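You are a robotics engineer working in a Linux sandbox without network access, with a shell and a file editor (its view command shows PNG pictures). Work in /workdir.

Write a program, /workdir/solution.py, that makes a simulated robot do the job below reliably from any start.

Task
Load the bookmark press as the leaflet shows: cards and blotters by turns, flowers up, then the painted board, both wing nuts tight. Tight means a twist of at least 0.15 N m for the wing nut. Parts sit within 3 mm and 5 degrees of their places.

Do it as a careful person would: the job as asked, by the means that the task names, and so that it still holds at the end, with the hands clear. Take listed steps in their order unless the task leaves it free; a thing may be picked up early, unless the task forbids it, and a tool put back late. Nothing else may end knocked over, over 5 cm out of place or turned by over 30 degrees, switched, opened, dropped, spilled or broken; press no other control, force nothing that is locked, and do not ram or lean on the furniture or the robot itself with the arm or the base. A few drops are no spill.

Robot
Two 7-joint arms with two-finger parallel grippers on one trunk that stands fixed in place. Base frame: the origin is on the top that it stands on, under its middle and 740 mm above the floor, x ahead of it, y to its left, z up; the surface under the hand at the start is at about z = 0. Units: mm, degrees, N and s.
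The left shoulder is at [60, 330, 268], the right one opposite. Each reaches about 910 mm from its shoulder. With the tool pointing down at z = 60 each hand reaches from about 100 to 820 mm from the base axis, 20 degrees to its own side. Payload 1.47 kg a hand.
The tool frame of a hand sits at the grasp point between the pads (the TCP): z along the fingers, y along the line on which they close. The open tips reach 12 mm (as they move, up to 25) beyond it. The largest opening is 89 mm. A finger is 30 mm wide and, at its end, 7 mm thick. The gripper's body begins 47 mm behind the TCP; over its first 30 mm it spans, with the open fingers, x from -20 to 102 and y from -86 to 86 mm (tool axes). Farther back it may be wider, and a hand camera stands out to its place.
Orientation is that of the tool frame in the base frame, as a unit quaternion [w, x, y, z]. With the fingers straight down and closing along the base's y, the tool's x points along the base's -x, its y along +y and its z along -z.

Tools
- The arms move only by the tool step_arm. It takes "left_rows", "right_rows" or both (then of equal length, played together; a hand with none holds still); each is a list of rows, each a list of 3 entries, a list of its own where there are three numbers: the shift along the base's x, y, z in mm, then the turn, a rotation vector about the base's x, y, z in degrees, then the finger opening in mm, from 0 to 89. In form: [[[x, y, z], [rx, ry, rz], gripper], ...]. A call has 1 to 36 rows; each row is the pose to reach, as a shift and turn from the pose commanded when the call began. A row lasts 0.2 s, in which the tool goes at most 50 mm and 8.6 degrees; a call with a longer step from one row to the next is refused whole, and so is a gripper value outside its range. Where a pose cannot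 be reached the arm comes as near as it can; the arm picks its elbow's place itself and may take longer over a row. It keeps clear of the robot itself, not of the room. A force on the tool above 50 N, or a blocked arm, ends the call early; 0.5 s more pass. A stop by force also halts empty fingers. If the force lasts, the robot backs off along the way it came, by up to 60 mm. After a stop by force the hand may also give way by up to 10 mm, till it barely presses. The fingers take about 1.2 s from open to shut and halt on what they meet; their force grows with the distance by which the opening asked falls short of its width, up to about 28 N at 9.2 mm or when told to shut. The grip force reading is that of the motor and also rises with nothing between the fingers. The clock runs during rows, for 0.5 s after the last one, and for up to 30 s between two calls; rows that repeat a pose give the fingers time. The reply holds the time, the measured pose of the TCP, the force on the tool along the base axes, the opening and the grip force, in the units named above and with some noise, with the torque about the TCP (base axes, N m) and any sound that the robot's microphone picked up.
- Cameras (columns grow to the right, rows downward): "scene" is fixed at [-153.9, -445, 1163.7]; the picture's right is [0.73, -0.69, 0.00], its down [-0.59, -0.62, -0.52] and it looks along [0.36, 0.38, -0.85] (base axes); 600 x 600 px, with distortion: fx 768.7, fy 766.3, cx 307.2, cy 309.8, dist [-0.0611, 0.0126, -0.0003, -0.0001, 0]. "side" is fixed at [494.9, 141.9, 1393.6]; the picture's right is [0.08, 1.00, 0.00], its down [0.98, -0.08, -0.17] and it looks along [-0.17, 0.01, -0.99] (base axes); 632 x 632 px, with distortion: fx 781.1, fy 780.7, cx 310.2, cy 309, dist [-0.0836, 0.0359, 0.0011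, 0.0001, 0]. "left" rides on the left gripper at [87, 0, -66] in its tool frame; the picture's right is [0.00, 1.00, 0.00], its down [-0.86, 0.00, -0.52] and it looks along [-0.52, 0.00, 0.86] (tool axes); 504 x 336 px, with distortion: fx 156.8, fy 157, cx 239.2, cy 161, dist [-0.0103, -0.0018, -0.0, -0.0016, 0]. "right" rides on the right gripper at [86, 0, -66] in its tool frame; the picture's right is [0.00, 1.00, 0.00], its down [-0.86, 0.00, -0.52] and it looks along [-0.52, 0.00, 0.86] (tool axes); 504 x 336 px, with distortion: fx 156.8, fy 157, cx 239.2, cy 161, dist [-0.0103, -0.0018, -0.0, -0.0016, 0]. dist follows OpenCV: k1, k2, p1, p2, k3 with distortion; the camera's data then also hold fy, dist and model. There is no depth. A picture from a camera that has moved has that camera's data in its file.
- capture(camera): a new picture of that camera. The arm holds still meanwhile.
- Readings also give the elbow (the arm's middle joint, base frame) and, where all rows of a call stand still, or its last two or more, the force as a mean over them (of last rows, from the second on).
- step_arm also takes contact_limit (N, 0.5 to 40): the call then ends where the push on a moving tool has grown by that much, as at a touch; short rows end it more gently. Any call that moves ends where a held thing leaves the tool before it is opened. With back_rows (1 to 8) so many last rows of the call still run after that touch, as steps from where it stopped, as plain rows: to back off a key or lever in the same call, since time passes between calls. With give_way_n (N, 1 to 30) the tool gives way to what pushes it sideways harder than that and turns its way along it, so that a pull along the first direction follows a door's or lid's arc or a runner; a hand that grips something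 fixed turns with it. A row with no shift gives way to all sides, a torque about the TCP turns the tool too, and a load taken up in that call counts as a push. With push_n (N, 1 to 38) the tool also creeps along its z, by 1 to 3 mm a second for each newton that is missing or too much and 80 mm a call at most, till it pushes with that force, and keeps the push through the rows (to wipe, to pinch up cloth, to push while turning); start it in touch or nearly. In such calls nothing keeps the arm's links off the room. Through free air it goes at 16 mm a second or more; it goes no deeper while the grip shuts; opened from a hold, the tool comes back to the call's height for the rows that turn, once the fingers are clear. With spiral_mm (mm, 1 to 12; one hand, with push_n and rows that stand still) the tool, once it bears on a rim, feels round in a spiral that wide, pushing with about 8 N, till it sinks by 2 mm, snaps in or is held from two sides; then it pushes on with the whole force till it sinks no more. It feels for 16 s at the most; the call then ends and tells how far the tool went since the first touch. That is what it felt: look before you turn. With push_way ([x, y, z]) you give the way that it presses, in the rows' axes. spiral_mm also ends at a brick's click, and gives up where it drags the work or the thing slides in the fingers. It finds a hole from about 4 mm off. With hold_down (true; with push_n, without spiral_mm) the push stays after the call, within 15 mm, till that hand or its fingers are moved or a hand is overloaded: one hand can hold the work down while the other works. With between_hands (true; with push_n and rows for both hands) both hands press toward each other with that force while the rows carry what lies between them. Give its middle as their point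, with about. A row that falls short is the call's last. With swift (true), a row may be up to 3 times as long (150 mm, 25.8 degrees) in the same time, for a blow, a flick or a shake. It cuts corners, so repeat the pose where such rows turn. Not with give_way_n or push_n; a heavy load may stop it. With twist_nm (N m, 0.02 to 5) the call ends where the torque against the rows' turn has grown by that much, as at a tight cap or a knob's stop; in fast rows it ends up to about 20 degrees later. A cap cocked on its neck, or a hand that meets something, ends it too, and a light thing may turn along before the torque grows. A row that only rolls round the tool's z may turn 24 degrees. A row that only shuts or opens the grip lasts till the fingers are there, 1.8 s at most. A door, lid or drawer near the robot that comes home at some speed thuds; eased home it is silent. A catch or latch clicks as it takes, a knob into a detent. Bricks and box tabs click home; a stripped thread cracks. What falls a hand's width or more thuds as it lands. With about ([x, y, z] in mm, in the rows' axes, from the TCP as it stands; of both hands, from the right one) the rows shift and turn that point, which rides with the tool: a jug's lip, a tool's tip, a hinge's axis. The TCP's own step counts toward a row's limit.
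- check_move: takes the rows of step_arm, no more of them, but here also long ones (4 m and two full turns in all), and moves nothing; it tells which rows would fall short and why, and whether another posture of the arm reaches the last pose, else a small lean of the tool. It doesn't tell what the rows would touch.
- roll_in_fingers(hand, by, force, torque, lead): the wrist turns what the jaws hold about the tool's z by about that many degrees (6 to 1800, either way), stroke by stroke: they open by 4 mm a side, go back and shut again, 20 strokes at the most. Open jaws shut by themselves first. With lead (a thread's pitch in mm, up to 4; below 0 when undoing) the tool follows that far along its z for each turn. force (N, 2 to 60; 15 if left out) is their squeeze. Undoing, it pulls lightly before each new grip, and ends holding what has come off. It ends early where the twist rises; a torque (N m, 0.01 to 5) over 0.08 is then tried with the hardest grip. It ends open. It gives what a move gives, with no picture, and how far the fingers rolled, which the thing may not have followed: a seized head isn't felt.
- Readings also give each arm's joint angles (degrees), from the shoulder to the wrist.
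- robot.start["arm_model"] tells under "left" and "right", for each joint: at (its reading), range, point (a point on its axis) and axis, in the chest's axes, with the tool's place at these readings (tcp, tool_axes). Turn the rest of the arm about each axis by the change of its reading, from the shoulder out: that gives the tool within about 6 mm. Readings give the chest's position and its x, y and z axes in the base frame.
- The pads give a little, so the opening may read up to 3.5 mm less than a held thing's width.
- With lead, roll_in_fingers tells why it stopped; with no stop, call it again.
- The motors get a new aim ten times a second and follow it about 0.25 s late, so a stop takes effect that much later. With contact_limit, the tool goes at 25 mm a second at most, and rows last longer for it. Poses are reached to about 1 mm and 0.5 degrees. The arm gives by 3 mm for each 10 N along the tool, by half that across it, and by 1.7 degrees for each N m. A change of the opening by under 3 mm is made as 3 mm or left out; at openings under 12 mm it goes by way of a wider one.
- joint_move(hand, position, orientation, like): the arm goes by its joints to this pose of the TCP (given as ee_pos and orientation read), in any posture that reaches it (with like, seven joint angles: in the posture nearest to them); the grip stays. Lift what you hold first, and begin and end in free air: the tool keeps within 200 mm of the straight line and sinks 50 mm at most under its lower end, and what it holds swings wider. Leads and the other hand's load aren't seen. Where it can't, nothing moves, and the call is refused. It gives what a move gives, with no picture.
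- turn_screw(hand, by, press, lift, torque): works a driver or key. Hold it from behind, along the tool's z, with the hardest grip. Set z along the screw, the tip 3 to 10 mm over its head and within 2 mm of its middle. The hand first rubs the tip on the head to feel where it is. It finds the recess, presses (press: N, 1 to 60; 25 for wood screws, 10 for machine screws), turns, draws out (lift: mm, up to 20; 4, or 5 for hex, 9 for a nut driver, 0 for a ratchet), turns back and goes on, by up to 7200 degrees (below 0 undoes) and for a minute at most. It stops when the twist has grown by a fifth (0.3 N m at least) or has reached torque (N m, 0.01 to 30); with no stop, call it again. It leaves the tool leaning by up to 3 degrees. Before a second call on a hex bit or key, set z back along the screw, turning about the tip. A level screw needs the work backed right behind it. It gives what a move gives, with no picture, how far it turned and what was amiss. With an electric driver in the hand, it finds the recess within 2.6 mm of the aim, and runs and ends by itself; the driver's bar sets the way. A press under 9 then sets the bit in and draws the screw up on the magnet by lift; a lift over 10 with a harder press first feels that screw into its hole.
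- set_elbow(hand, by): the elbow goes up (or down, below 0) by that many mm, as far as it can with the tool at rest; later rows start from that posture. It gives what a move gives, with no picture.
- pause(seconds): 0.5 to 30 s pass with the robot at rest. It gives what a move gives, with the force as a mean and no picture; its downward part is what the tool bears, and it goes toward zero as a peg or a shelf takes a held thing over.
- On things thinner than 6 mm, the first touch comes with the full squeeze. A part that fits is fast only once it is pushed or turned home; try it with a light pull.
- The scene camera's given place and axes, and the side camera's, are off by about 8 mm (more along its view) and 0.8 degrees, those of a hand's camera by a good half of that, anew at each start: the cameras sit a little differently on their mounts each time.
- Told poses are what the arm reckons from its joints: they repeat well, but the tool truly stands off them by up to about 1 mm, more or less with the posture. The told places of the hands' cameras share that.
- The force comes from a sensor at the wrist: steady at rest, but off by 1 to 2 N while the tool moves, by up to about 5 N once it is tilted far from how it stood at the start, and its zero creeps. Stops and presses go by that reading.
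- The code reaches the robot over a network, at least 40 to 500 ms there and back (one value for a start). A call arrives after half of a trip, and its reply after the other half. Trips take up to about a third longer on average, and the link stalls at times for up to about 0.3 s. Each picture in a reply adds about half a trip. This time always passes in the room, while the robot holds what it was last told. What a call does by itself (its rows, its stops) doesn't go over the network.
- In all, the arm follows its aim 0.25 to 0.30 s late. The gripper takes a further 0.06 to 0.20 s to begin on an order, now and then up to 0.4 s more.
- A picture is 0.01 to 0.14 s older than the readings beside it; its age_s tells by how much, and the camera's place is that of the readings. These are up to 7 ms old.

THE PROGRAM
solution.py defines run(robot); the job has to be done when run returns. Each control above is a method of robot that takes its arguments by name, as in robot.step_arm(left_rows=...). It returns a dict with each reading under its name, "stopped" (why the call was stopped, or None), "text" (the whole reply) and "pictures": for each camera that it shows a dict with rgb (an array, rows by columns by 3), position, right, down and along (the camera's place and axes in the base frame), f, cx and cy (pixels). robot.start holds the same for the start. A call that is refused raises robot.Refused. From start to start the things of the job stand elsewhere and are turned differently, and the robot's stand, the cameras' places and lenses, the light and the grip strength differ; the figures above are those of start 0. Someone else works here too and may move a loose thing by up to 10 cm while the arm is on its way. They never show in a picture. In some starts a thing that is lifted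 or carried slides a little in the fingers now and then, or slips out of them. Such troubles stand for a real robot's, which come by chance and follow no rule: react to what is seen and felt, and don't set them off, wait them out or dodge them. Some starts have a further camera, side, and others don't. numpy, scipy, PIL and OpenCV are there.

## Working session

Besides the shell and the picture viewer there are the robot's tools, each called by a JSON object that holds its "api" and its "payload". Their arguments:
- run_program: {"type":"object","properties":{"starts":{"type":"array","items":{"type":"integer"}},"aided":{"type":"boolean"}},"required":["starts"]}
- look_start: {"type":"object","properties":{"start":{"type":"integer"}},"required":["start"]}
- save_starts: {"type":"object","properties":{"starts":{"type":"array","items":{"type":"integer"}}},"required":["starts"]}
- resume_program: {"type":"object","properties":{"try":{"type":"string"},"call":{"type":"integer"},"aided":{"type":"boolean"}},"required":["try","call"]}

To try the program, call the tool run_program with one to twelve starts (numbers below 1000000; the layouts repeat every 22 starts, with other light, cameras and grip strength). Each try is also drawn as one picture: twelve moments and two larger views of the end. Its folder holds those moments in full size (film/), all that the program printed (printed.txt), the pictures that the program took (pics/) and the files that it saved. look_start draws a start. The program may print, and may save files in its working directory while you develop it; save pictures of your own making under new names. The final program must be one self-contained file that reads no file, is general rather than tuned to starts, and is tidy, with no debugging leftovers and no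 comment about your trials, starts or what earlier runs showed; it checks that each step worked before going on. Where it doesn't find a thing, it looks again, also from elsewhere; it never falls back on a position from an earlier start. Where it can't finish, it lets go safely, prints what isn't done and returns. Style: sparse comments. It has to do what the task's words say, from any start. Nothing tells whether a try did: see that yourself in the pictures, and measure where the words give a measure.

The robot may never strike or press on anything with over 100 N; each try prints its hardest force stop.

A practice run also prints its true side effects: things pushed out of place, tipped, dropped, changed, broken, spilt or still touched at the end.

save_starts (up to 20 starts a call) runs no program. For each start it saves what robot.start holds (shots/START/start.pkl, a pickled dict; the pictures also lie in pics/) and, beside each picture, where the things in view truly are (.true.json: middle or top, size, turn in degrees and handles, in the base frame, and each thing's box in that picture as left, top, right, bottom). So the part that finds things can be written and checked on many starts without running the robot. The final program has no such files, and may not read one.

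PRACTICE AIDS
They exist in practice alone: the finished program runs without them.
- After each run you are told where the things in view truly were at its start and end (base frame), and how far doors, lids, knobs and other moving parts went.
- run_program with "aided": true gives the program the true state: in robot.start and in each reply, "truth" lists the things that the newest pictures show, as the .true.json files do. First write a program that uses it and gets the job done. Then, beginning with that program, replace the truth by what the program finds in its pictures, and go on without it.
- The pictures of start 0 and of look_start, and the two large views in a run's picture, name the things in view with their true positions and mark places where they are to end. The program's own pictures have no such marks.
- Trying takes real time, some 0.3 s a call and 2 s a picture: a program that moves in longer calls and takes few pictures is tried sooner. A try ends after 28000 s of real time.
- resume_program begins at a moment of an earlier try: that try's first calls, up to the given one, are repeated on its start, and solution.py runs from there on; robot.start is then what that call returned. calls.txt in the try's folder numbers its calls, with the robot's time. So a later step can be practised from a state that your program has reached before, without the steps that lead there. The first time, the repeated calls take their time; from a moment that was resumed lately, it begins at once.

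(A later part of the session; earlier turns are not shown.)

View /workdir/dev/m0.png

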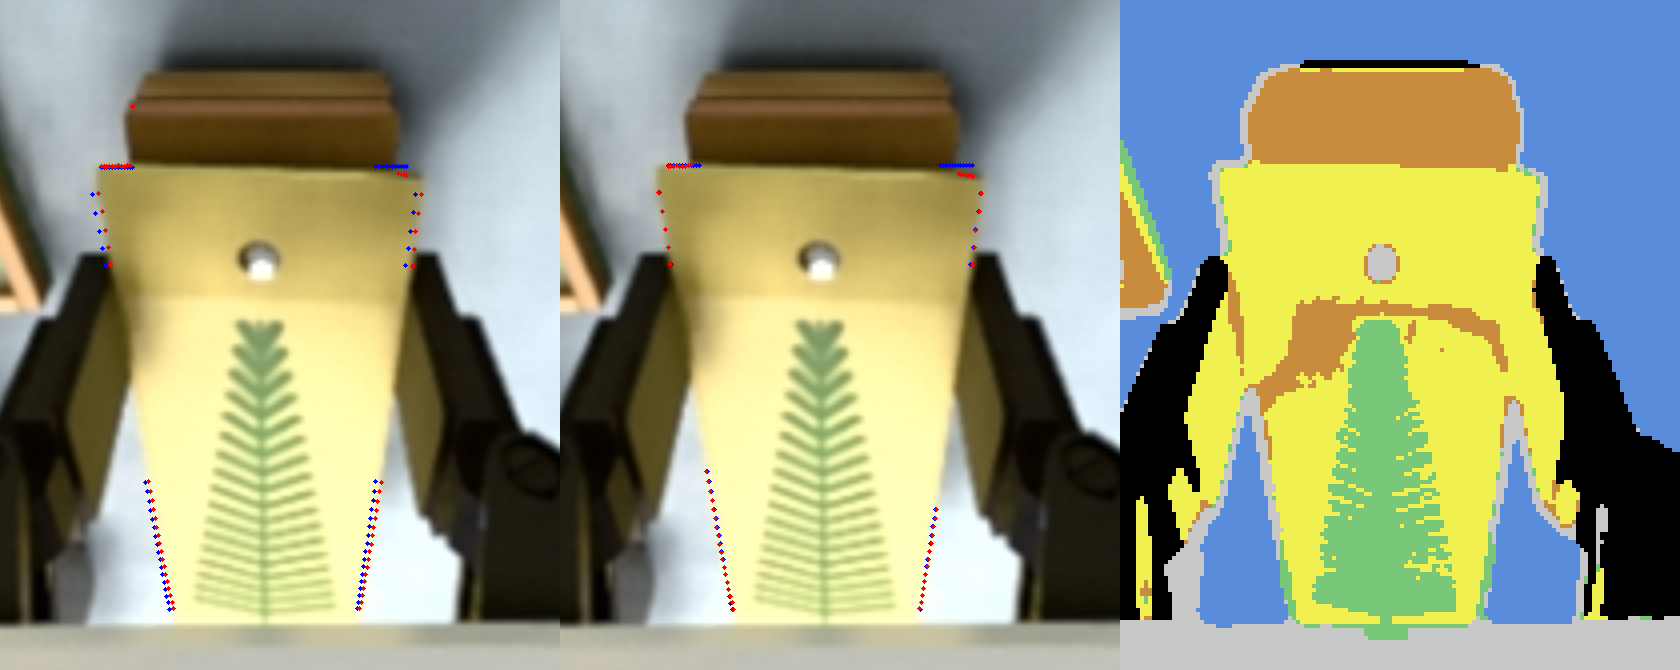

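```bash
cd /workdir && cat dev/src/a_core.py dev/src/f_arm.py
```

```text
"""Loads the bookmark press: card, daisies, card, fern, card, painted board, two wing nuts.

A pose is x, y, z, yaw, pitch, roll. A sheet's frame sits on its top face, a nut's under its hub.
A hand's frame sits at the TCP with z up the wrist and the camera on the side of -x.
"""
from contextlib import suppress
from functools import cached_property, partial

import cv2
import numpy as np
from scipy import ndimage, optimize
from scipy.spatial.transform import Rotation

STACK = ("base", "card", "daisy", "card", "fern", "card", "board")
THICKNESS = {"base": 14.0, "card": 4.0, "daisy": 2.5, "fern": 2.5, "board": 12.0}
TOPS = np.cumsum([THICKNESS[kind] for kind in STACK])
HALF_LENGTH, HALF_WIDTH = 100.0, 28.0
HOLE_X, HOLE_RADIUS = 82.0, 3.9
HOLES = np.array([[-HOLE_X, 0, 0], [HOLE_X, 0, 0]])
BOLT_TOP = 51.0
RAIL_TOP, RIM_TOP, TRAY_FLOOR = 18.0, 12.0, 6.0
PAD_HALF = 15.5
LENS = np.array([-87.0, 0.0, 66.0])
UP = np.array([0.0, 0.0, 1.0])
DOWNWARD = np.diag([-1.0, 1.0, -1.0])


class Trouble(Exception):
    """A step did not work out."""


# ---------------------------------------------------------------- geometry

def wrap(angle, period=360.0):
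    return (angle + period / 2) % period - period / 2


def length(v):
    return np.linalg.norm(v, axis=-1)


def unit(v):
    return v / np.maximum(length(v)[..., None], 1e-9)


def heading(angle):
    a = np.radians(angle)
    return np.stack([np.cos(a), np.sin(a), np.zeros_like(a)], -1)


def bearing(v):
    return np.degrees(np.arctan2(v[..., 1], v[..., 0]))


def grid(*axes):
    return np.stack(np.meshgrid(*axes, indexing="ij"), -1).reshape(-1, len(axes)).astype(float)


def offset(x=0.0, y=0.0, z=0.0, yaw=0.0, pitch=0.0, roll=0.0):
    return np.stack(np.broadcast_arrays(x, y, z, yaw, pitch, roll), -1).astype(float)


def axes_of(pose):
    angles = np.moveaxis(np.radians(pose[..., 3:]), -1, 0)
    (ca, cb, cc), (sa, sb, sc) = np.cos(angles), np.sin(angles)
    return np.stack([ca * cb, ca * sb * sc - sa * cc, ca * sb * cc + sa * sc,
                     sa * cb, sa * sb * sc + ca * cc, sa * sb * cc - ca * sc,
                     -sb, cb * sc, cb * cc], -1).reshape(pose.shape[:-1] + (3, 3))


def pose_of(position, axes):
    angles = [np.arctan2(axes[..., 1, 0], axes[..., 0, 0]), -np.arcsin(np.clip(axes[..., 2, 0], -1, 1)),
              np.arctan2(axes[..., 2, 1], axes[..., 2, 2])]
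    return np.concatenate([position, np.degrees(np.stack(angles, -1))], -1)


def to_world(pose, points):
    return np.asarray(points, float) @ axes_of(pose).swapaxes(-1, -2) + pose[..., None, :3]


def to_local(pose, points):
    return (points - pose[..., None, :3]) @ axes_of(pose)


def compose(pose, inner):
    return pose_of(to_world(pose, inner[..., None, :3])[..., 0, :], axes_of(pose) @ axes_of(inner))


def relative(pose, other):
    return pose_of(to_local(pose, other[..., None, :3])[..., 0, :], axes_of(pose).swapaxes(-1, -2) @ axes_of(other))


def inverse(pose):
    return relative(pose, offset())


def segment_distance(points, a, b):
    share = np.clip(((points - a) * (b - a)).sum(-1) / np.maximum(((b - a) ** 2).sum(-1), 1e-9), 0, 1)
    return length(points - a - share[..., None] * (b - a))


def sheet_distance(pose, points):
    """How far points lie outside a sheet's outline."""
    return (np.abs(to_local(pose, points)[..., :2]) - [HALF_LENGTH, HALF_WIDTH]).max(-1)


def bolt_distance(press, points):
    return length(np.abs(to_local(press, points)[..., :2]) - [HOLE_X, 0])


def tip_reach(gap):
    """How far the finger tips stand beyond the TCP."""
    return np.interp(gap, [0, 14, 25, 36, 46, 56, 70, 80, 89], [24.3, 25.1, 25.1, 24.5, 23.4, 21.8, 18.7, 15.7, 12.3])


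# ---------------------------------------------------------------- the arms

# x, y, z and radius in the hand's frame
WRIST = [[0, 0, 108, 54], [-92, 0, 75, 25], [0, 0, 175, 45], [0, 0, 247, 50]]
WIDE_HAND = np.vstack([WRIST, grid([0], [-55, 0, 55], [0], [20]), grid([0], [-58, 58], [65], [24])])
NARROW_HAND = np.vstack([WRIST, grid([-8, 8], [-19, 19], [-17], [11]), grid([0], [-26, 26], [12], [20]),
                         grid([0], [-44, 44], [55], [24])])
SHEET_HAND = np.vstack([WIDE_HAND, grid([-80, 80], [0], [-15], [34])])
JOINT_RESERVE = np.array([5, 3, 5, 1, 5, 5, 10])
OTHER_ARM_RADIUS = 125.0
CRUISE, SHEET_CRUISE = 105.0, 85.0
WIDE_OPEN, NUT_OPEN, TOUCH_GAP = 89.0, 46.0, 14.0
SHEET_OPEN, SHEET_GRIP, SHEET_HOLD = 66.0, 51.0, 2 * HALF_WIDTH
REST = {"left": offset(330, 600, 330, -135), "right": offset(385, -515, 330, 150)}


class Linkage:
    """Kinematics of one arm, for many joint sets at once."""

    def __init__(self, model, chest):
        self.at = np.array(model["at"], float)
        self.low, self.high = np.array(model["range"], float).T
        self.axis = unit(np.array(model["axis"], float))
        self.point = np.array(list(model["point"]) + [model["tcp"]], float) + chest
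        self.hand = np.array(model["tool_axes"], float).T @ DOWNWARD
        self.shoulder = self.point[0]
        self.cross = np.array([np.cross(np.eye(3), a) for a in self.axis])

    def forward(self, joints):
        """Places of the joints and the TCP, axes of the joints, axes of the hand."""
        angle = np.radians(joints - self.at)[:, :, None, None]
        own = np.eye(3) + np.sin(angle) * self.cross + (1 - np.cos(angle)) * (self.cross @ self.cross)
        frame = np.eye(3)
        places, axes = [np.tile(self.shoulder, (len(joints), 1))], []
        for k in range(7):
            frame = frame @ own[:, k]
            axes.append(frame @ self.axis[k])
            places.append(places[-1] + frame @ (self.point[k + 1] - self.point[k]))
        return np.stack(places, 1), np.stack(axes, 1), frame @ self.hand

    def follow(self, joints, poses, rounds):
        """Moves the joints by the least amount to the poses."""
        goal = axes_of(poses)
        for _ in range(rounds):
            places, axes, hand = self.forward(joints)
            error = np.hstack([(poses[:, :3] - places[:, 7]) / 300, np.cross(hand, goal, axis=1).sum(2) / 2])
            jacobian = np.concatenate([np.cross(axes, places[:, 7:] - places[:, :7]) / 300, axes], 2)
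            normal = jacobian.swapaxes(1, 2) @ jacobian + 1e-3 * np.eye(6)
            step = np.degrees(jacobian @ np.linalg.solve(normal, error[:, :, None]))[:, :, 0]
            joints = joints + step / np.maximum(1, np.abs(step).max(1, keepdims=True) / 25)
        return joints

    def natural(self, poses):
        """Joints for the poses with the elbow up."""
        azimuth = bearing(poses[:, :3] + 200 * axes_of(poses)[:, :, 2] - self.shoulder)
        joints = np.tile([0.0, -15, 0, 130, 0, 65, 0], (len(poses), 1))
        joints[:, 0] = azimuth * np.sign(self.axis[0, 2])
        joints[:, 6] = wrap(poses[:, 3] - azimuth - 180) * -np.sign(self.axis[0, 2])
        joints = self.follow(joints, poses, 8)
        joints[:, 6] = wrap(joints[:, 6])
        return joints


def between(poses, step, turn=7.5):
    """The poses along straight lines through the given ones, without the first."""
    parts = []
    for a, b in zip(poses, poses[1:]):
        count = np.ceil(max(length(b[:3] - a[:3]) / step, length(b[3:] - a[3:]) / turn))
        parts.extend(np.linspace(a, b, int(count) + 1)[1:])
    return np.array(parts or poses[-1:])


def rows_for(start, poses, gap):
    turns = Rotation.from_matrix(axes_of(poses) @ axes_of(start).T).as_rotvec(degrees=True)
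    turns -= 360 * unit(turns) * (np.abs(poses[:, 3:4] - start[3] - turns[:, 2:]) > 180)
    return [[shift, turn, float(gap)] for shift, turn in zip((poses - start)[:, :3].tolist(), turns.tolist())]


class Arm:
    def __init__(self, robot, side, room):
        self.robot, self.side, self.room = robot, side, room
        self.sign = 1 if side == "left" else -1
        self.links = Linkage(robot.start["arm_model"][side], robot.start["chest position"])
        self.rest = REST[side]
        self.rest_joints = self.links.natural(self.rest[None])[0]
        self.resting_line = self.links.forward(self.rest_joints[None])[0][0, [0, 2, 4, 6, 7]]
        self.other = None
        self.sag, self.idle_twist = np.zeros(3), 0.0
        self.mount, self.gains, self.calibrated = np.zeros(6), np.ones(3, np.float32), False
        self.asked_gap, self.load, self.held = WIDE_OPEN, None, None
        self.note(robot.start)

    def note(self, reply):
        w, x, y, z = reply[self.side + "_orientation"]
        self.pose = pose_of(np.array(reply[self.side + "_ee_pos"], float),
                            Rotation.from_quat([x, y, z, w]).as_matrix() @ DOWNWARD)
        self.aim = self.pose
        self.joints = np.array(reply[self.side + "_joint angles"], float)
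        self.gap, self.fell_short = reply[self.side + "_finger_gap"], "out of reach" in reply["text"]
        self.force, self.moment = np.array(reply[self.side + "_ft_force"]), np.array(reply[self.side + "_moment"])

    def play(self, rows, **options):
        """One call of step_arm. Rows count from the commanded pose, so that is kept track of as the aim."""
        shift, turn, _ = rows[-1]
        aim = pose_of(self.aim[:3] + shift, Rotation.from_rotvec(turn, degrees=True).as_matrix() @ axes_of(self.aim))
        reply = self.robot.step_arm(**{self.side + "_rows": rows}, **options)
        self.note(reply)
        miss = relative(aim, self.pose)
        if not (reply["stopped"] or self.fell_short) and "push_n" in options:
            self.aim = np.r_[aim[:2], self.pose[2] - 0.4 * self.force[2], aim[3:]]
        elif not reply["stopped"] and length(miss) < 2.5:
            self.aim = compose(aim, 0.2 * miss * np.repeat([any(shift), length(turn) > 1e-6], 3))
        dbg(' ', self.side[0], reply['time_s'], self.pose, self.gap, reply[self.side + '_ft_force'], self.moment[2], options or '', (reply['stopped'] or '').replace('the force on the tool changed by as much as was asked', 'touch').split('; the comm')[0], [k for k in reply if 'reach' in k or 'sound' in k or 'heard' in k] or '')
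        return reply["stopped"]

    def unwrapped(self, pose):
        return np.r_[pose[:3], self.aim[3] + wrap(pose[3] - self.aim[3]), pose[4:]]

    def run(self, poses, **options):
        """Plays the poses, one a row; tells why it was stopped, if it was."""
        start = self.aim
        for part in np.array_split(poses, np.ceil(len(poses) / 23)):
            stopped = self.play(rows_for(start, part, self.asked_gap), **options)
            if stopped:
                return stopped
            start = part[-1]
        return None

    def follow(self, poses):
        stopped = self.run(poses)
        miss = relative(poses[-1], self.pose)
        if stopped or length(miss[:3]) > 8 or length(miss[3:]) > 4:
            raise Trouble(f"the {self.side} hand did not arrive ({stopped or 'out of reach'})")

    def move(self, pose, step=45):
        self.follow(between([self.aim, self.unwrapped(pose)], step))

    def rise(self, by, step=45):
        self.move(self.aim + offset(z=by), step)

    def feel(self, pose, step, limit=3):
        """Goes straight to the pose; tells whether it touched something on the way."""
        return bool(self.run(between([self.aim, self.unwrapped(pose)], step), contact_limit=limit))

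    def sink(self, z, step=2.0, limit=3):
        return self.feel(np.r_[self.aim[:2], z, self.aim[3:]], step, limit)

    def stay(self, rows, **options):
        self.run(np.tile(self.aim, (rows, 1)), **options)

    def grip(self, gap):
        if gap != self.asked_gap or abs(gap - self.gap) > 3:
            self.asked_gap = gap
            self.stay(1)

    def shoot(self):
        picture = self.robot.capture(camera=self.side)["pictures"][self.side]
        dbg('shot', keep(picture, self))
        return Shot(picture, self.gains, self.mount, self.pose, self.gap, self.room.pillars)

    @property
    def shape(self):
        if self.load in THICKNESS or self.asked_gap == SHEET_OPEN:
            return SHEET_HAND
        return NARROW_HAND if self.asked_gap < 55 else WIDE_HAND

    def margins(self, poses, shape):
        """How far, in about mm, the arm stays from obstacles and from where it would halt; and its joints."""
        joints = self.links.natural(poses)
        places, _, hand = self.links.forward(joints)
        elbow, wrist = places[:, 3:4], places[:, 4:5]
        # the arm picks its own posture, so the wrist of a tilted hand may hang below it
        hanging = to_world(poses, [[0, 0, 247]]) - 76 * length(hand[:, None, None, :2, 2]) * UP
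        centres = np.concatenate([wrist, (wrist + elbow) / 2, hanging, to_world(poses, shape[:, :3])], 1)
        radii = np.r_[55, 55, 50, shape[:, 3]]
        clear = self.room.clearance(centres)
        if self.room.press is not None:
            at_work = (sheet_distance(self.room.press, poses[:, None, :3]) < 0) | (shape is SHEET_HAND)
            clear = np.minimum(clear, self.room.press_clearance(centres) + 1000 * at_work)
        line = self.other.resting_line
        apart = segment_distance(centres[:, :, None], line[:-1], line[1:]).min(2) - OTHER_ARM_RADIUS
        slack = np.minimum(joints - self.links.low, self.links.high - joints) - JOINT_RESERVE
        missed = (length(places[:, 7] - poses[:, :3]) > 3) | (np.abs(hand - axes_of(poses)).max((1, 2)) > 0.03)
        own = np.minimum.reduce([(apart - radii).min(1), (slack * [1, 1, 1, 6, 1, 1, 1]).min(1),
                                 joints[:, 3] - 35, 194 - 2 * np.abs(joints[:, 4]), 2 * joints[:, 5] + 10])
        return (clear - radii).min(1), own - 1000 * missed, joints

    def strain(self, poses, shape=WIDE_HAND):
        """A cost for each pose that grows near obstacles, and is infinite where the arm can't go."""
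        room, own, _ = self.margins(poses.reshape(-1, 6), shape)
        strain = np.exp(-np.clip(np.minimum(room, own), -20, 100) / 12)
        return np.where((room > 0) & (own > -15), strain, np.inf).reshape(poses.shape[:-1])

    def can_follow(self, path):
        path = path + (self.unwrapped(path[0]) - path[0])
        checked = path[np.abs(path[:, 3] - self.aim[3]) < 320]
        rows = rows_for(self.aim, checked[::-(len(checked) // 36 + 1)][::-1], self.asked_gap)
        return f"{self.side} hand would fall short" not in self.robot.check_move(**{self.side + "_rows": rows})

    def route(self, goal, above, insist=False):
        """Poses that lead to just above the goal, from where it can be reached; or None."""
        ways = []
        cruise = SHEET_CRUISE if self.load in THICKNESS else CRUISE
        near = self.unwrapped(goal)
        for end in (near, near - offset(yaw=360 * np.sign(near[3] - self.aim[3]))):
            short = self.room.backed(end, above)
            first, last = (self.room.lifted(p, cruise) for p in (self.aim, short))
            out, back = (offset(350, *p[1:4]) for p in (first, last))
            for vias in ([], [out], [back], [out, back]):
                path = between([self.aim, first, *vias, last, short], 45)
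                room, own, joints = self.margins(np.vstack([self.pose, path]), self.shape)
                wrist = np.unwrap(np.r_[self.joints[6], joints[:, 6]], period=360)
                if insist or room.min() > min(0, room[0]) - 10:
                    cost = 5 * np.exp(-np.maximum(-30, own) / 15).sum() + 5 * np.exp(-room / 8).sum()
                    ways.append((cost + len(path) + 300 * (abs(wrist[-1]) > 180), np.vstack([path, end])))
        paths = [path for _, path in sorted(ways, key=lambda way: way[0])]
        for path in paths:
            if self.can_follow(path):
                return path[:-1]
        dbg('no route', self.side, goal, len(paths), self.joints)
        return paths[0][:-1] if insist else None

    def approach(self, goals, costs=0, above=0):
        """Goes to, or to just above, the cheapest of the goals that it can reach; tells which."""
        self.other.park()
        way = length(goals[:, :3] - self.pose[:3]) / 1500 + np.abs(wrap(goals[:, 3] - self.pose[3])) / 600
        costs = costs + way + self.strain(goals, self.shape)
        for _ in range(3 * np.isfinite(costs).any()):
            k, path = self.cheapest_route(goals, costs.copy(), above)
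            if path is not None:
                self.follow(path)
                if self.mend_posture():
                    return k
            self.unwind()
        raise Trouble(f"the {self.side} hand finds no way there")

    def cheapest_route(self, goals, costs, above):
        for _ in range(min(8, np.isfinite(costs).sum())):
            k = costs.argmin()
            path = self.route(goals[k], above)
            if path is not None:
                return k, path
            costs += 2 * (length(relative(goals[k], goals)) < 25)
            costs[k] = np.inf
        return None, None

    def mend_posture(self):
        """Raises the elbow; tells whether the joints of an upright hand are then as planned."""
        _, own, planned = self.margins(self.pose[None], WIDE_HAND)
        now, best = self.links.forward(np.vstack([self.joints, planned]))[0][:, 3, 2]
        dbg('  elbow', self.joints, best - now)
        if best - now > 8 and own[0] > 10:
            with suppress(self.robot.Refused):
                self.note(self.robot.set_elbow(hand=self.side, by=float(best - now)))
                dbg('  raised', self.joints, self.pose)
        return length(self.pose[4:]) > 10 or np.abs(self.joints - planned).max() < 90

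    def unwind(self):
        """Brings the joints back to their usual posture, high over the middle of the table."""
        pose = offset(345, 45 * self.sign, 330, 135 * self.sign)
        self.run(self.route(pose, 0, insist=True))
        dbg('unwind', self.side, self.joints)
        if length(self.pose[:3] - pose[:3]) < 50:
            self.set_joints(self.links.natural(pose[None])[0])

    def set_joints(self, joints):
        change = np.abs(joints - self.joints).max()
        stages = np.linspace(self.joints, joints, int(change / 50 + 0.5) + 1)[1:]
        for stage in stages:
            places, _, hand = self.links.forward(stage[None])
            x, y, z, w = Rotation.from_matrix(hand[0] @ DOWNWARD).as_quat().tolist()
            with suppress(self.robot.Refused):
                self.note(self.robot.joint_move(hand=self.side, position=places[0, 7].tolist(),
                                                orientation=[w, x, y, z], like=stage.tolist()))
            dbg('  joints', stage, self.joints)

    def park(self):
        if length(relative(self.rest, self.pose)) > 15:
            if abs(self.joints[4]) > 100:
                self.unwind()
            self.run(self.route(self.rest, 0, insist=True))
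            if abs(self.joints[4]) < 60 and length(self.pose[:3] - self.rest[:3]) < 50:
                self.set_joints(self.rest_joints)

    def views(self, points, count, heights, pitches=(0,), yaw=None, turning=0.0):
        """Pictures of the points from different sides, near the yaw if one is given."""
        self.grip(WIDE_OPEN)
        middle = points.mean(0)
        span = np.arange(-150, 151, 25) if np.ptp(points, axis=0).max() > 100 else np.arange(-90, 91, 18)
        x, y, z, turn, pitch = grid(span, span, heights, np.arange(0, 360, 20), pitches).T
        hands = offset(middle[0] + x, middle[1] + y, z, turn + (yaw or 0), pitch)
        hands[:, :2] -= (axes_of(hands) @ LENS)[:, :2]
        eyes = to_world(hands, LENS[None])
        local = to_local(hands, points)
        ahead, aside, up = np.moveaxis(local - LENS, -1, 0)
        unseen = (ahead < 0.17 * up) | (np.abs(aside) > 0.6 * ahead - up) | hidden_by_hand(local, self.gap)
        for pillar in self.room.pillars:
            unseen |= segment_distance(pillar[:2], eyes[..., :2], points[:, :2]) < 62
        press = self.room.press
        if press is not None and middle[2] < press[2] - 8:
            for share in np.array([0.4, 1]) * (press[2] - middle[2]) / (np.mean(heights) + LENS[2] - middle[2]):
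                unseen |= sheet_distance(press, points + share * (eyes - points)) < 0
        sight = unit(eyes[:, 0] - middle)
        costs = 8 * unseen.mean(1) + length(eyes - points).mean(1) / 150 + 3 * (1 - sight[:, 2])
        if yaw is not None:
            costs += np.abs(wrap(turn)) / 50
        if press is not None:
            costs[(z < 75 + pitch) & (sheet_distance(press, hands[:, :3]) < 60)] = np.inf
        order = np.argsort(costs)[:2500]
        order = order[np.isfinite(self.strain(hands[order]))][:900]
        hands, sight, unseen, costs = hands[order], sight[order], unseen[order], costs[order]
        shots = []
        for _ in range(count):
            k = self.approach(hands, costs)
            shots.append(self.shoot())
            costs += 1.5 * np.exp(-(length(sight - sight[k]) / 0.45) ** 2) + 12 * (unseen & unseen[k]).mean(1)
            costs += turning * np.exp(-(wrap(hands[:, 3] - hands[k, 3]) / 60) ** 2)
        return shots
```

```bash
cd /workdir && sed -n 1,330p dev/src/g_job.py
```

```text
# ---------------------------------------------------------------- the job

TIP_DEPTH = {"base": 12.0, "card": 9.0, "daisy": 8.0, "fern": 8.0, "board": 9.0}
# grasps in a sheet's frame: both ways round, from its middle toward the camera's end, the last one leaning
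GRASPS = compose(offset(yaw=[[0], [180]]), offset(np.r_[-4:-75:-10, -74], pitch=[0] * 8 + [-20])).reshape(-1, 6)
PAD_CORNERS = grid([-PAD_HALF, PAD_HALF], [-HALF_WIDTH, HALF_WIDTH], [-tip_reach(SHEET_HOLD)])
# the outer sides of the fingers on their way to a sheet's edges
FINGERS = np.vstack([grid([-PAD_HALF, 0, PAD_HALF], [-y, y], [z])
                     for y, z in ((28, -21.8), (34, -19.5), (41, -19.5), (50, 5), (60, 15))])
GRASP_COSTS = length(GRASPS[:, :2]) / 60 - GRASPS[:, 4] / 25
# a sunflower spiral round the measured place of the bolts
THREADING_SHIFTS = [offset(*0.5 * np.sqrt(k) * heading(137.5 * k)) for k in range(12)]
SURVEY = ((330, 480, 235), (340, 250, 235), (310, 20, 235), (190, 30, 170))
HANDOVER = offset(340, 0, 300, 180)
WING_GRIP_HEIGHT = 34.0
STEEPEST_PITCH, LOWEST_PITCH = 65.0, -29.0
FOLDED_ELBOW = 177.0
TIGHT, TIGHT_ENOUGH = 0.28, 0.2


class Job:
    def __init__(self, robot):
        self.room = Room(robot.start)
        self.refused = robot.Refused
        self.arms = left, right = [Arm(robot, side, self.room) for side in ("left", "right")]
        left.other, right.other = right, left
        self.layers = 0
        self.sheets, self.blank_sheets, self.tried, self.nuts, self.press_shots = {}, [], [], [], []
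        self.surveys, self.stale, self.setbacks = 0, True, 0
        self.origin, self.stray, self.felt_sheet = None, None, None
        self.started, self.tight = set(), set()
        self.random = np.random.default_rng(0)

    def steps(self):
        yield "finding the press and making room for the hands", self.ready_press
        yield "taking the painted board off the blotters", self.clear_blotters
        for number in range(1, len(STACK)):
            yield f"layer {number} ({STACK[number]})", partial(self.load_up_to, number)
        yield "the first wing nut", self.fasten_next
        yield "the second wing nut", self.fasten_next

    def persist(self, step, tries=12):
        self.stray = None
        for self.setbacks in range(tries):
            try:
                self.let_go()
                if self.stale:
                    self.clear_press()
                    self.survey()
                return step()
            except (Trouble, self.refused) as trouble:
                dbg('TROUBLE', trouble)
                if self.setbacks == tries - 1:
                    raise
                print(f"Looking again: {trouble}.")
                self.stale = True

    def whim(self, *shape):
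        """Random costs that grow with each setback, so that a failed choice isn't made again and again."""
        return 0.5 * min(self.setbacks, 6) * self.random.random(shape)

    def let_go(self):
        """Puts down whatever a hand still holds."""
        for arm in self.arms:
            if arm.load:
                arm.stay(3)
            if arm.load and self.holds(arm):
                if arm.load == "nut":
                    spots, costs = self.nut_spots(arm, np.arange(0, 360, 45))
                    arm.approach(spots + offset(z=70), costs)
                    arm.sink(20)
                else:
                    self.set_aside(arm, back=True)
            if arm.load or arm.asked_gap < NUT_OPEN:
                self.release(arm, max(NUT_OPEN, arm.gap + 18))

    @staticmethod
    def holds(arm):
        return arm.gap > arm.asked_gap + 1.5

    def release(self, arm, gap):
        if arm.load:
            self.stray = arm.load, offset(*arm.pose[:2], 25, arm.pose[3])
        arm.load = None
        arm.grip(min(gap, WIDE_OPEN))
        arm.rise(30, 15)

    # ------------------------------------------------------------ finding things

    def survey(self):
        """Looks over the whole table, each time from other places."""
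        shots = []
        for arm in sorted(self.arms, key=lambda arm: -length(arm.pose[:3] - arm.rest[:3])):
            arm.park()
            arm.grip(WIDE_OPEN)
            own = []
            for x, y, z in SURVEY:
                shifts = self.random.uniform(-1, 1, (12, 6)) * [25, 25, 15, 12, 5, 0]
                arm.approach(offset(x, arm.sign * y, z, arm.sign * -95, 22) + shifts, np.arange(12) / 20)
                own.append(arm.shoot())
            if not self.surveys:
                arm.gains[:] = colour_gains(own[1:])
            shots += own
        self.surveys += 1
        self.room.learn(shots)
        spotted = {kind: list(filter(self.room.on_table, spot_sheets(shots, kind, top, MAP_LOW, MAP_HIGH, 7)))
                   for kind, top in (("base", 14), ("card", 22), ("daisy", 20), ("fern", 20), ("board", 28))}
        self.find_press(spotted)
        loose = {kind: [pose for pose in poses if sheet_distance(self.room.press, pose[None, :3]) > -15]
                 for kind, poses in spotted.items()}
        self.sheets = {kind: loose[kind] for kind in STACK[self.layers + 1:]}
        self.blank_sheets = [] if loose["board"] or "card" in self.sheets else loose["card"]
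        if self.stray and self.stray[0] in self.sheets:
            kind, place = self.stray
            self.sheets[kind].sort(key=lambda pose: length(pose[:2] - place[:2]) > 120)
            self.sheets[kind].insert(3, place)
        self.nuts = self.nut_places(shots + self.press_shots)
        self.stale = False
        dbg('survey', {k: [p[[0, 1, 3]].round().tolist() for p in v] for k, v in self.sheets.items()})

    def nut_places(self, shots):
        """Where loose nuts may lie, the likeliest first."""
        press = self.room.press
        points = cells(MAP_LOW, MAP_HIGH, 2, 7)
        points[..., 2] += press[2] * (sheet_distance(press, points) < 0)
        allowed = self.room.on_table(points) & (bolt_distance(press, points) > 10)
        for end in self.started:
            allowed &= length((points - to_world(press, [[end * HOLE_X, 0, 0]]))[..., :2]) > 24
        for pose in sum(self.sheets.values(), [press] * (self.layers < len(STACK) - 1)):
            allowed &= sheet_distance(pose, points) > 8
        return spot_nuts(shots, points, allowed, 8)

    def handiest(self, place):
        """The arm with more freedom above the place."""
        around = offset(*place[:2], 80, np.arange(0, 360, 30))
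        return min(self.arms, key=lambda arm: np.minimum(arm.strain(around), 1.5).sum()
                   + length(place[:2] - arm.links.shoulder[:2]) / 100 + 2 * self.whim())

    @property
    def sheet_astray(self):
        return self.stray is not None and self.stray[0] in STACK[self.layers + 1:]

    def find_press(self, spotted):
        """Finds the press among the spotted sheets. While it is being loaded, its layers are counted anew."""
        known, doubtful = self.room.press, self.sheet_astray or 0 < self.layers < len(STACK) - 1
        counts = [self.layers, self.layers + 1, self.layers - 1][:min(3, self.layers + 2) if doubtful else 1]
        candidates = [pose for layers in counts for pose in spotted[STACK[layers]]]
        if known is not None:
            candidates = [known] + [pose for pose in candidates if 40 < length(pose[:2] - known[:2]) < 130]
        for pose in candidates[:5]:
            self.room.press = pose if known is None else offset(*pose[:3], known[3] + wrap(pose[3] - known[3], 180))
            arm = self.handiest(pose)
            with suppress(Trouble):
                self.measure_press(arm, 2 + doubtful, counts=counts)
                if doubtful:
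                    self.count_layers(arm, self.room.press[2])
                return
        self.room.press = known
        if self.sheet_astray:
            self.count_layers(self.handiest(known), known[2])
        raise Trouble("the press is not to be seen")

    def measure_press(self, arm, views=2, yaw=None, counts=None):
        """Measures the press as this arm sees it. The first time, also the camera's mount."""
        for _ in range(3):
            guess = self.room.press
            points = to_world(guess, WHOLE_SHEET)
            if arm.calibrated:
                shots = arm.views(points, views, (110, 130, 150), yaw=yaw, turning=1.5 * (yaw is None))
            else:
                shots = arm.views(points, 3, (190,), (0, 20), turning=1.5) + arm.views(points, 4, (75,), turning=1.5)
            if not any(self.read_press(arm, shots, layers) for layers in counts or [self.layers]):
                break
            if length(relative(guess, self.room.press)) < 20:
                arm.calibrated = True
                return self.room.press
        raise Trouble("the press is not as it should be")

    def read_press(self, arm, shots, layers):
        """Notes the press's pose if the pictures show it with so many layers."""
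        press = fit_press(shots, layers, self.room.press, not arm.calibrated)
        if press is not None:
            dbg('press', arm.side, layers, press, '' if arm.calibrated else arm.mount, truth(arm, 'base'))
            self.room.press, self.press_shots = press, shots
        return press is not None

    def count_layers(self, arm, likely_height):
        """Tells by the height of the stack how many layers lie on it."""
        press = self.room.press
        height = self.touch(arm, press, likely_height)
        dbg('felt', round(height, 1), likely_height)
        arm.rise(50)
        misses = np.abs(height - TOPS) - (TOPS == likely_height)
        if misses.min() > 1.2 or misses.argmin() > self.layers + 1:
            if height > TOPS[self.layers + 1]:
                self.felt_sheet = offset(*press[:2], height, press[3])
            raise Trouble("the stack is not as high as it should be")
        self.layers = int(misses.argmin())
        self.room.press = offset(*press[:2], TOPS[self.layers], press[3])

    # ------------------------------------------------------------ sheets

    @staticmethod
    def sheet_grasps(kind, sheet):
        """The ways to take a sheet by its long edges."""
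        sheet = sheet - offset(roll=sheet[..., 5] * (np.abs(sheet[..., 5]) < 6))
        grasps = compose(sheet[..., None, :], GRASPS + offset(z=tip_reach(SHEET_HOLD) - TIP_DEPTH[kind]))
        return grasps + offset(z=np.maximum(0, 0.5 - to_world(grasps, PAD_CORNERS)[..., 2].min(-1)))

    def grasp_strains(self, arm, kind, sheet):
        return arm.strain(self.sheet_grasps(kind, sheet), SHEET_HAND)

    def plan_pick(self, kind, sheet, target=None, extra=0):
        """The better arm to take a sheet, perhaps to a target, and its cost of each grasp; or None."""
        plans = []
        for arm in self.arms:
            costs = GRASP_COSTS + extra + self.whim(len(GRASPS)) / 3
            if target is not None:
                costs += np.tile(self.grasp_strains(arm, kind, target).reshape(2, -1).min(0), 2)
            least = (costs + self.grasp_strains(arm, kind, sheet)).min()
            plans.append((least + length(sheet[:2] - arm.links.shoulder[:2]) / 1000 + self.whim(), arm, costs))
        least, arm, costs = min(plans, key=lambda plan: plan[0])
        return (arm, costs) if np.isfinite(least) else None

    def close_in(self, arm, costs, kind, sheet):
        """Measures a sheet from two sides and goes above it; returns its pose and the grasp if it is still there."""
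        for attempt in range(4):
            yaw = sheet[3] + GRASPS[(costs + self.grasp_strains(arm, kind, sheet)).argmin(), 3]
            shots = arm.views(to_world(sheet, WHOLE_SHEET), 2, (110, 130, 150), yaw=yaw)
            before, sheet = sheet, sheet_near(shots, kind, sheet, self.room.press)
            if sheet is None:
                raise Trouble(f"the {kind} is not where it was")
            dbg('sheet', sheet, truth(arm, kind, sheet))
            if sheet[2] < THICKNESS[kind] + 2:
                sheet[4:] = 0
            grasps = self.sheet_grasps(kind, sheet)
            prints = to_world(grasps, grid(np.arange(-18, 19, 3), [-41, -34, 34, 41], [-17]))
            blocked = mosaic(shots, prints)[..., [WOOD, YELLOW, PINK]].sum(-1).mean(-1) * (THICKNESS[kind] < 5)
            arm.asked_gap = SHEET_OPEN
            grasp = grasps[arm.approach(grasps, costs + np.minimum(10 * blocked, 1.5), above=45)]
            dbg('grasp', relative(sheet, grasp), blocked)
            again, fit = fit_sheet([arm.shoot()], kind, sheet, FLAT, kind == "base")
            if fit > FAIR_FIT and length(relative(sheet, again)) < 4 or attempt and length(sheet[:3] - before[:3]) < 4:
                return sheet, grasp
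        raise Trouble(f"the {kind} does not lie still")

    def pick_sheet(self, kind, sheet, plan=None):
        """Lifts a sheet; returns the arm that holds it."""
        plan = plan or self.plan_pick(kind, sheet)
        if plan is None:
            raise Trouble(f"the {kind} is out of reach")
        arm, costs = plan
        for _ in range(5):
            sheet, grasp = self.close_in(arm, costs, kind, sheet)
            free_side = self.pinch_sheet(arm, sheet, grasp)
            if self.lift_sheet(arm, kind, sheet):
                self.origin, self.tried = sheet, []
                return arm
            if free_side.any() and kind != "base":
                sheet = self.drag_sheet(arm, sheet, 12 * free_side)
        raise Trouble(f"the {kind} does not stay in the fingers")

    @staticmethod
    def pinch_sheet(arm, sheet, grasp):
        """Shuts the fingers on a sheet's edges if they get down to them, pressing meanwhile on what they rest on.
        Returns the direction away from the finger that bore more."""
        flat = sheet[2] < 7
        idle = touch = arm.moment
        if arm.feel(grasp + offset(z=2 * flat), 4.5, 4) or flat:
            arm.stay(6, push_n=5)
            touch = arm.moment
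            if to_local(sheet, to_world(arm.pose, PAD_CORNERS))[:, 2].min() < 2:
                arm.asked_gap = SHEET_GRIP
                arm.stay(6, push_n=8)
        else:
            arm.grip(SHEET_GRIP)
        return np.sign((idle - touch) @ heading(grasp[3])) * heading(grasp[3] + 90)

    def lift_sheet(self, arm, kind, sheet):
        """Tells whether the pinched sheet came up; lets go if not."""
        arm.load, arm.held = kind, relative(arm.pose, sheet)
        if abs(arm.held[3]) > 90:
            arm.held = compose(arm.held, offset(yaw=180))
        arm.held *= [1, 0, 1, 0, 1, 0]
        if abs(arm.gap - SHEET_HOLD) < 2:
            arm.run(between([arm.aim, arm.aim + offset(z=25)], 10))
            if self.holds(arm):
                return True
        self.release(arm, SHEET_OPEN)
        return False

    @staticmethod
    def touch(arm, place, height, yaws=(0, 180, 90, 270)):
        """Sets the nearly shut fingers down on something of about this height; returns the height that they feel."""
        reach = tip_reach(TOUCH_GAP)
        arm.grip(TOUCH_GAP)
        arm.approach(offset(*place[:2], BOLT_TOP + 10 + reach, place[3] + np.array(yaws)), np.array([0, 0, 1, 1]))
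        if not arm.sink(height + 9 + reach, 4.5):
            arm.sink(reach, 1.5)
        return arm.pose[2] - reach

    def drag_sheet(self, arm, sheet, shift):
        """Slides a sheet along under the finger tips; returns about where it then lies."""
        self.touch(arm, sheet + offset(*10 * unit(shift)), sheet[2])
        arm.stay(3, push_n=5)
        arm.run(between([arm.aim, arm.aim + offset(*shift)], 3), push_n=5)
        arm.rise(40, 20)
        return offset(*sheet[:3] + shift, sheet[3])

    def clear_press(self):
        """Takes away a sheet that has fallen on the press or against it."""
        missed = False
        for _ in range(8 * self.sheet_astray):
            kind, arm = self.stray[0], self.handiest(self.room.press)
            shots = arm.views(to_world(self.room.press, WHOLE_SHEET * [1.1, 2, 0]), 3, (130, 160), turning=1)
            self.read_press(arm, shots, self.layers)
            sheet = fit_fallen(shots, kind, self.room.press, STACK[self.layers])
            dbg('truly', truth(arm, kind, self.room.press if sheet is None else sheet), truth(arm, 'base'))
            sheet, self.felt_sheet = self.felt_sheet if sheet is None else sheet, None
            if sheet is None:
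                return
            grasps = self.sheet_grasps(kind, sheet)
            grasps[:, 2] += self.room.overlap(to_world(grasps, FINGERS))
            bites = -to_local(sheet, to_world(grasps, PAD_CORNERS))[..., 2].reshape(-1, 2, 2).min(1).max(1)
            firm = bites > 1.2 + abs(sheet[5]) / 10
            plan = self.plan_pick(kind, sheet, extra=np.where(firm, np.maximum(0, 6 - bites) / 2, np.inf))
            dbg('bites', bites)
            if plan is None or missed and bites.max() < 5:
```

```bash
cd /workdir && sed -n 331,600p dev/src/g_job.py; cat dev/src/z_run.py
```

```text
                self.part_from_press(arm, sheet)
                missed = False
                continue
            arm, costs = plan
            arm.asked_gap = SHEET_OPEN
            grasp = grasps[arm.approach(grasps, costs, above=55)]
            dbg('grasp', relative(sheet, grasp))
            self.pinch_sheet(arm, sheet, grasp - offset(z=1))
            missed = not self.lift_sheet(arm, kind, sheet)
            if not missed:
                high = arm.aim + offset(z=45)
                arm.run(between([arm.aim, high, np.r_[high[:5], 0]], 10))
                self.set_aside(arm)
                return

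    def part_from_press(self, arm, sheet):
        """Pushes the sheet off the press, or drags it away, or the press from it if there is more room for that."""
        press = self.room.press
        x, y, _ = to_local(press, sheet[:3])[0]
        points = to_local(press, to_world(sheet, sheet_points(0, (21, 7))))
        over = points[(np.abs(points[:, :2]) < [62, HALF_WIDTH + 2]).all(1) & (points[:, 2] > 1)]
        if len(over) and abs(y) > 22:
            way = np.sign(y) * heading(press[3] + 90)
            start = compose(press, offset(np.clip(over[:, 0].mean(), -48, 48), -14 * np.sign(y)))
            dbg('part sweep', relative(press, start))
            self.touch(arm, start, press[2], (90, 270, 0, 180))
            arm.rise(1.5)
            arm.feel(arm.aim + offset(*36 * way), 3, 8)
            arm.rise(40, 20)
            return
        away = axes_of(press) @ [x - np.clip(x, -72, 72), y, 0]
        shift = unit(away) * max(28, 95 - length(away))
        fronts = [to_world(pose, sheet_points(0, (9, 1)) * [1, 0, 0]) + way + 32 * unit(way)
                  for pose, way in ((sheet, shift), (press, -shift))]
        blocked = (self.room.free_radius(np.array(fronts)) == 0).mean(1) + self.whim(2) / 4
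        dbg('part', shift, blocked)
        if blocked[0] + abs(sheet[5]) / 100 < blocked[1] + 0.2:
            self.drag_sheet(arm, sheet, shift)
        else:
            self.room.press = self.drag_sheet(arm, press, -shift)

    def sheet_in_hand(self, arm, freedom):
        """Measures the held sheet's pose in the hand's frame."""
        kind = arm.load
        if not self.holds(arm):
            raise Trouble(f"the {kind} slipped out")
        shot = arm.shoot()
        for shift in offset([0, 0, 0, 12, -12], pitch=[0, 12, -12, 0, 0]):
            guess = compose(arm.pose, arm.held * [1, 0, 1, 0, 1, 0] + shift)
            pose, fit = fit_outline([shot], kind, guess, freedom, ends=HELD_ENDS)
            if fit > FAIR_FIT:
                dbg('held', relative(arm.pose, pose), round(fit, 2))
                return relative(arm.pose, pose)
        raise Trouble(f"the {kind} is askew in the fingers")

    def taken(self):
        sheets = sum(self.sheets.values(), [self.room.press])
        return [(pose, True) for pose in sheets if pose is not None] + [(place, False) for place in self.nuts[:3]]

    def sheet_spots(self, kind, near):
        """Free places on the table for a sheet, and their costs."""
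        x, y, yaw = grid(np.arange(100, 600, 20), np.arange(-620, 601, 20), np.arange(0, 180, 15)).T
        spots = offset(x + near[0] % 20, y + near[1] % 20, THICKNESS[kind], yaw + near[3])
        room = self.room.free_radius(to_world(spots, grid(np.arange(-80, 81, 20), [0], [0])), self.taken()).min(1)
        costs = length(spots[:, :2] - near[:2]) / 300 + 3 * np.exp((45 - room) / 15)
        if self.room.press is not None:
            costs += 3 * np.exp(-sheet_distance(self.room.press, spots[:, :3]) / 100)
        order = np.argsort(costs)
        order = order[room[order] > 42][:900]
        if not len(order):
            raise Trouble(f"there is no free place for the {kind}")
        return spots[order], costs[order]

    def set_aside(self, arm, rate=lambda spots: 0, back=False):
        """Lays the held sheet on the table, or back where it lay; returns where."""
        kind, origin, self.origin = arm.load, self.origin, None
        back &= origin is not None
        spots, costs = (origin[None], 0) if back else self.sheet_spots(kind, compose(arm.pose, arm.held))
        costs = np.tile(costs + rate(spots), 2)
        spots = np.vstack([spots, compose(spots, offset(yaw=180))])
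        hands = compose(spots, inverse(arm.held))
        k = arm.approach(hands, costs + 3 * (GRASP_COSTS + self.grasp_strains(arm, kind, spots)).min(-1), above=25)
        if not self.holds(arm):
            raise Trouble(f"the {kind} slipped out")
        arm.sink(hands[k, 2] - 2, 3)
        self.release(arm, SHEET_OPEN)
        return spots[k]

    @staticmethod
    def bolt_strains(arm, press, end):
        """Hand poses on a bolt, each with the strain of a clockwise half turn from there."""
        x, y, _ = np.moveaxis(to_world(press, [[end * HOLE_X, 0, 0]]), -1, 0)
        hands = offset(x, y, BOLT_TOP + WING_GRIP_HEIGHT - 8, np.arange(0, 360, 30))
        joints = arm.links.natural(hands.reshape(-1, 6)).reshape(hands.shape[:-1] + (7,))
        strain = arm.strain(hands, NARROW_HAND) + np.exp(np.minimum(joints[..., 3] - FOLDED_ELBOW, 3) / 1.5)
        midway = np.abs(np.roll(joints[..., 6], 3, -1))
        worst = np.max([np.roll(strain, k, -1) for k in range(7)], 0)
        return hands, worst + np.where(midway < 75, midway / 1000, np.inf)

    def screwing_strain(self, presses, end):
        return np.min([self.bolt_strains(arm, presses, end)[1].min(-1) for arm in self.arms], 0)

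    def press_strain(self, presses):
        ways = presses[..., None, :] + offset(z=30, yaw=[0, 180])
        laying = sum(arm.strain(ways, SHEET_HAND).min(-1) for arm in self.arms)
        return laying + self.screwing_strain(presses, -1) + self.screwing_strain(presses, 1)

    def ready_press(self):
        """Shifts the press, by as little as will do, if it stands too near the robot or the leaflet."""
        def rate(spots):
            far = (length(spots[:, :2] - press[:2]) > 46) | (np.abs(wrap(spots[:, 3] - press[3], 180)) > 20)
            return 3 * self.press_strain(spots) + 3 * far

        press = self.room.press
        dbg('press strain', self.press_strain(press))
        if self.press_strain(press) > 0.8:
            arm = self.pick_sheet("base", press)
            self.room.bare |= sheet_distance(press, self.room.points) < 8
            self.room.press = None
            arm.calibrated = arm.other.calibrated = False
            self.room.press = self.set_aside(arm, rate)
        for arm in self.arms:
            if not arm.calibrated:
                self.measure_press(arm)

    def keep_press_in_reach(self):
        """Slides the press back if it has got to where the hands can't work on it."""
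        press = self.room.press
        if self.setbacks and self.press_strain(press) > 3:
            shifts = grid(np.arange(-100, 101, 10), np.arange(-100, 101, 10), [0])
            spots = press + offset(*shifts.T)
            rims = to_world(spots, sheet_points(-10))
            blocked = ((self.room.free_radius(rims) == 0) & (sheet_distance(press, rims) > 25)).mean(1)
            costs = np.minimum(self.press_strain(spots), 6) + length(shifts) / 60 + 10 * blocked
            dbg('slide', self.press_strain(press), shifts[costs.argmin()], costs.min(), blocked[costs.argmin()])
            self.room.press = self.drag_sheet(self.handiest(press), press, shifts[costs.argmin()])

    def loose(self, kind):
        """The likeliest sheet of this kind. Those that were tried in vain are less likely."""
        sheets = self.sheets[kind]
        if not sheets:
            raise Trouble(f"no {kind} is to be seen")
        tries = [sum(length(sheet[:2] - other[:2]) < 30 for other in self.tried) for sheet in sheets]
        sheets.insert(0, sheets.pop(np.argmin(tries + 0.4 * np.arange(len(sheets)))))
        self.tried.append(sheets[0])
        return sheets[0]

    def clear_blotters(self):
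        board = self.loose("board")
        blotters = self.sheets["daisy"][:1] + self.sheets["fern"][:1]
        apart = len(blotters) == 2 and min(sheet_distance(b, to_world(board, PLAIN_PARTS)).min() for b in blotters) > 30
        if not apart and self.room.free_radius(to_world(board, grid([-80, 80], [-42, 42], [0]))).min() == 0:
            arm = self.pick_sheet("board", board)
            self.sheets["board"] = [self.set_aside(arm)]
            shots = arm.views(to_world(board, PLAIN_PARTS), 1, (200,), (20,))
            for kind in ("daisy", "fern"):
                uncovered = spot_sheets(shots, kind, 20, board[:2] - 330, board[:2] + 330, 1)
                self.sheets[kind] = uncovered or self.sheets[kind]

    def load_up_to(self, number):
        self.keep_press_in_reach()
        while self.layers < number:
            self.load_layer(self.layers + 1)

    def load_layer(self, number):
        kind = STACK[number]
        if kind == "board" and self.blank_sheets and self.setbacks % 2:
            self.turn_over(self.pick_sheet("card", self.blank_sheets.pop(0)), kind)
        sheet = self.loose(kind)
        target = self.room.press + offset(z=15)
        plan = self.plan_pick(kind, sheet, target)
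        if plan is None:
            giver = self.pick_sheet(kind, sheet)
            plan = giver.other, GRASP_COSTS
            sheet = self.set_aside(giver, lambda spots: 3 * self.grasp_strains(giver.other, kind, spots)[:, 0])
        arm, costs = plan
        press = self.sight_press(arm)
        wrists = arm.links.natural(np.vstack([press, self.sheet_grasps(kind, sheet)]))[:, 6]
        self.pick_sheet(kind, sheet, (arm, costs + np.abs(wrists[1:] - wrists[0]) / 300))
        self.sheets[kind].pop(0)
        if kind != "card":
            self.check_face(arm)
        self.thread_sheet(arm, press)
        self.count_layers(arm, TOPS[number])
        if self.layers != number:
            raise Trouble(f"the {kind} is not on the stack")

    def check_face(self, arm):
        arm.held = self.sheet_in_hand(arm, PINCHED)
        if not flowers_show(arm.shoot(), compose(arm.pose, arm.held)):
            self.turn_over(arm, arm.load)

    def turn_over(self, giver, kind):
        """Holds the sheet on edge for the other hand, which takes it from behind and lays it down."""
        taker = giver.other
        aside, facing, meeting = ({arm: HANDOVER + arm.sign * way for arm in self.arms}
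                                  for way in offset(y=[300, 80, 0], roll=[0, 90, 90]))
        giver.approach(aside[giver][None])
        giver.load, taker.asked_gap = kind, SHEET_OPEN
        taker.move(aside[taker])
        try:
            taker.move(facing[taker])
            giver.move(facing[giver])
            giver.move(meeting[giver], 20)
            sheet = compose(compose(giver.pose, giver.held), offset(z=-THICKNESS[kind], roll=180))
            grasp = compose(sheet, offset(45 - giver.held[0], 0, tip_reach(SHEET_HOLD) - 10))
            taker.move(compose(grasp, offset(z=30)))
            if not taker.feel(grasp, 4, 6):
                taker.grip(SHEET_GRIP)
            if not self.holds(taker):
                raise Trouble(f"the {kind} did not pass from hand to hand")
            giver.load, taker.load, taker.held = None, kind, relative(taker.pose, sheet)
        finally:
            for arm in (giver, taker) if taker.load else (taker, giver):
                if not arm.load:
                    arm.grip(SHEET_OPEN)
                arm.run(between([arm.aim, arm.aim + offset(y=60 * arm.sign), arm.unwrapped(aside[arm])], 20))
        self.set_aside(taker)
        raise Trouble(f"the {kind} lay face down")

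    def sight_press(self, arm):
        """Measures the press from as near as the camera sees a held sheet, so that the errors of both cancel."""
        flips, lookout = offset(yaw=[0, 180]), offset(-4, 0, 20)
        hands = compose(self.room.press + flips, lookout)
        costs = (arm.strain(hands, SHEET_HAND) + np.minimum(arm.strain(hands + offset(z=70)), 2)
                 + np.abs(arm.links.natural(hands)[:, 6]) / 300 + self.whim(2) / 3)
        flip = flips[costs.argmin()]
        press = self.measure_press(arm, yaw=hands[costs.argmin(), 3]) + flip
        hand = compose(press, lookout)
        arm.approach(hand[None], above=80 - hand[2])
        arm.sink(hand[2], 5)
        seen, fit = fit_outline([arm.shoot()], STACK[self.layers], press, KNOWN, True)
        dbg('sight', relative(press, seen), fit)
        return offset(*seen[:2], press[2], seen[3]) if fit > FAIR_FIT else press

    def thread_sheet(self, arm, press):
        """Brings both holes of the held sheet over the bolts and lets it down on the stack."""
        kind = arm.load
        thickness = THICKNESS[kind]
        over = offset(*press[:2], BOLT_TOP + thickness, press[3])
        arm.approach(compose(over, inverse(arm.held))[None], above=15)
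        for shift in THREADING_SHIFTS:
            arm.held = self.sheet_in_hand(arm, PINCHED)
            hand = compose(compose(over, shift), inverse(arm.held))
            arm.move(hand + offset(z=9), 10)
            tips = to_world(hand, PAD_CORNERS)[:, 2].min()
            lowest = hand[2] - min(tips, BOLT_TOP) + press[2] + 1.5
            for depth in (7, 12):
                touched = arm.sink(max(lowest, hand[2] - depth), 1.5)
                sheet = compose(arm.pose, self.sheet_in_hand(arm, TIPPED))
                dbg('threaded', shift[:2], depth, touched, relative(over, sheet), truth(arm, kind, sheet), truth(arm, 'base'))
                if to_world(sheet, HOLES - thickness * UP)[:, 2].max() < BOLT_TOP - 4.5:
                    arm.sink(lowest, 4, 5)
                    return self.release(arm, SHEET_OPEN)
                if touched:
                    break
            arm.move(hand + offset(z=18), 5)
        raise Trouble(f"the {kind} does not go over the bolts")


def run(robot):
    job = Job(robot)
    steps = list(job.steps())
    try:
        while steps:
            dbg('STEP', steps[0][0])
            job.persist(steps[0][1])
            steps.pop(0)
        print("The press is loaded and both wing nuts are tight.")
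    except (Trouble, robot.Refused) as trouble:
        print(f"Stopped: {trouble}. Not done: {', '.join(name for name, _ in steps)}.")
    for finish in (job.let_go, job.arms[0].park, job.arms[1].park):
        try:
            finish()
        except (Trouble, robot.Refused) as trouble:
            print(f"Could not clear a hand: {trouble}.")
```

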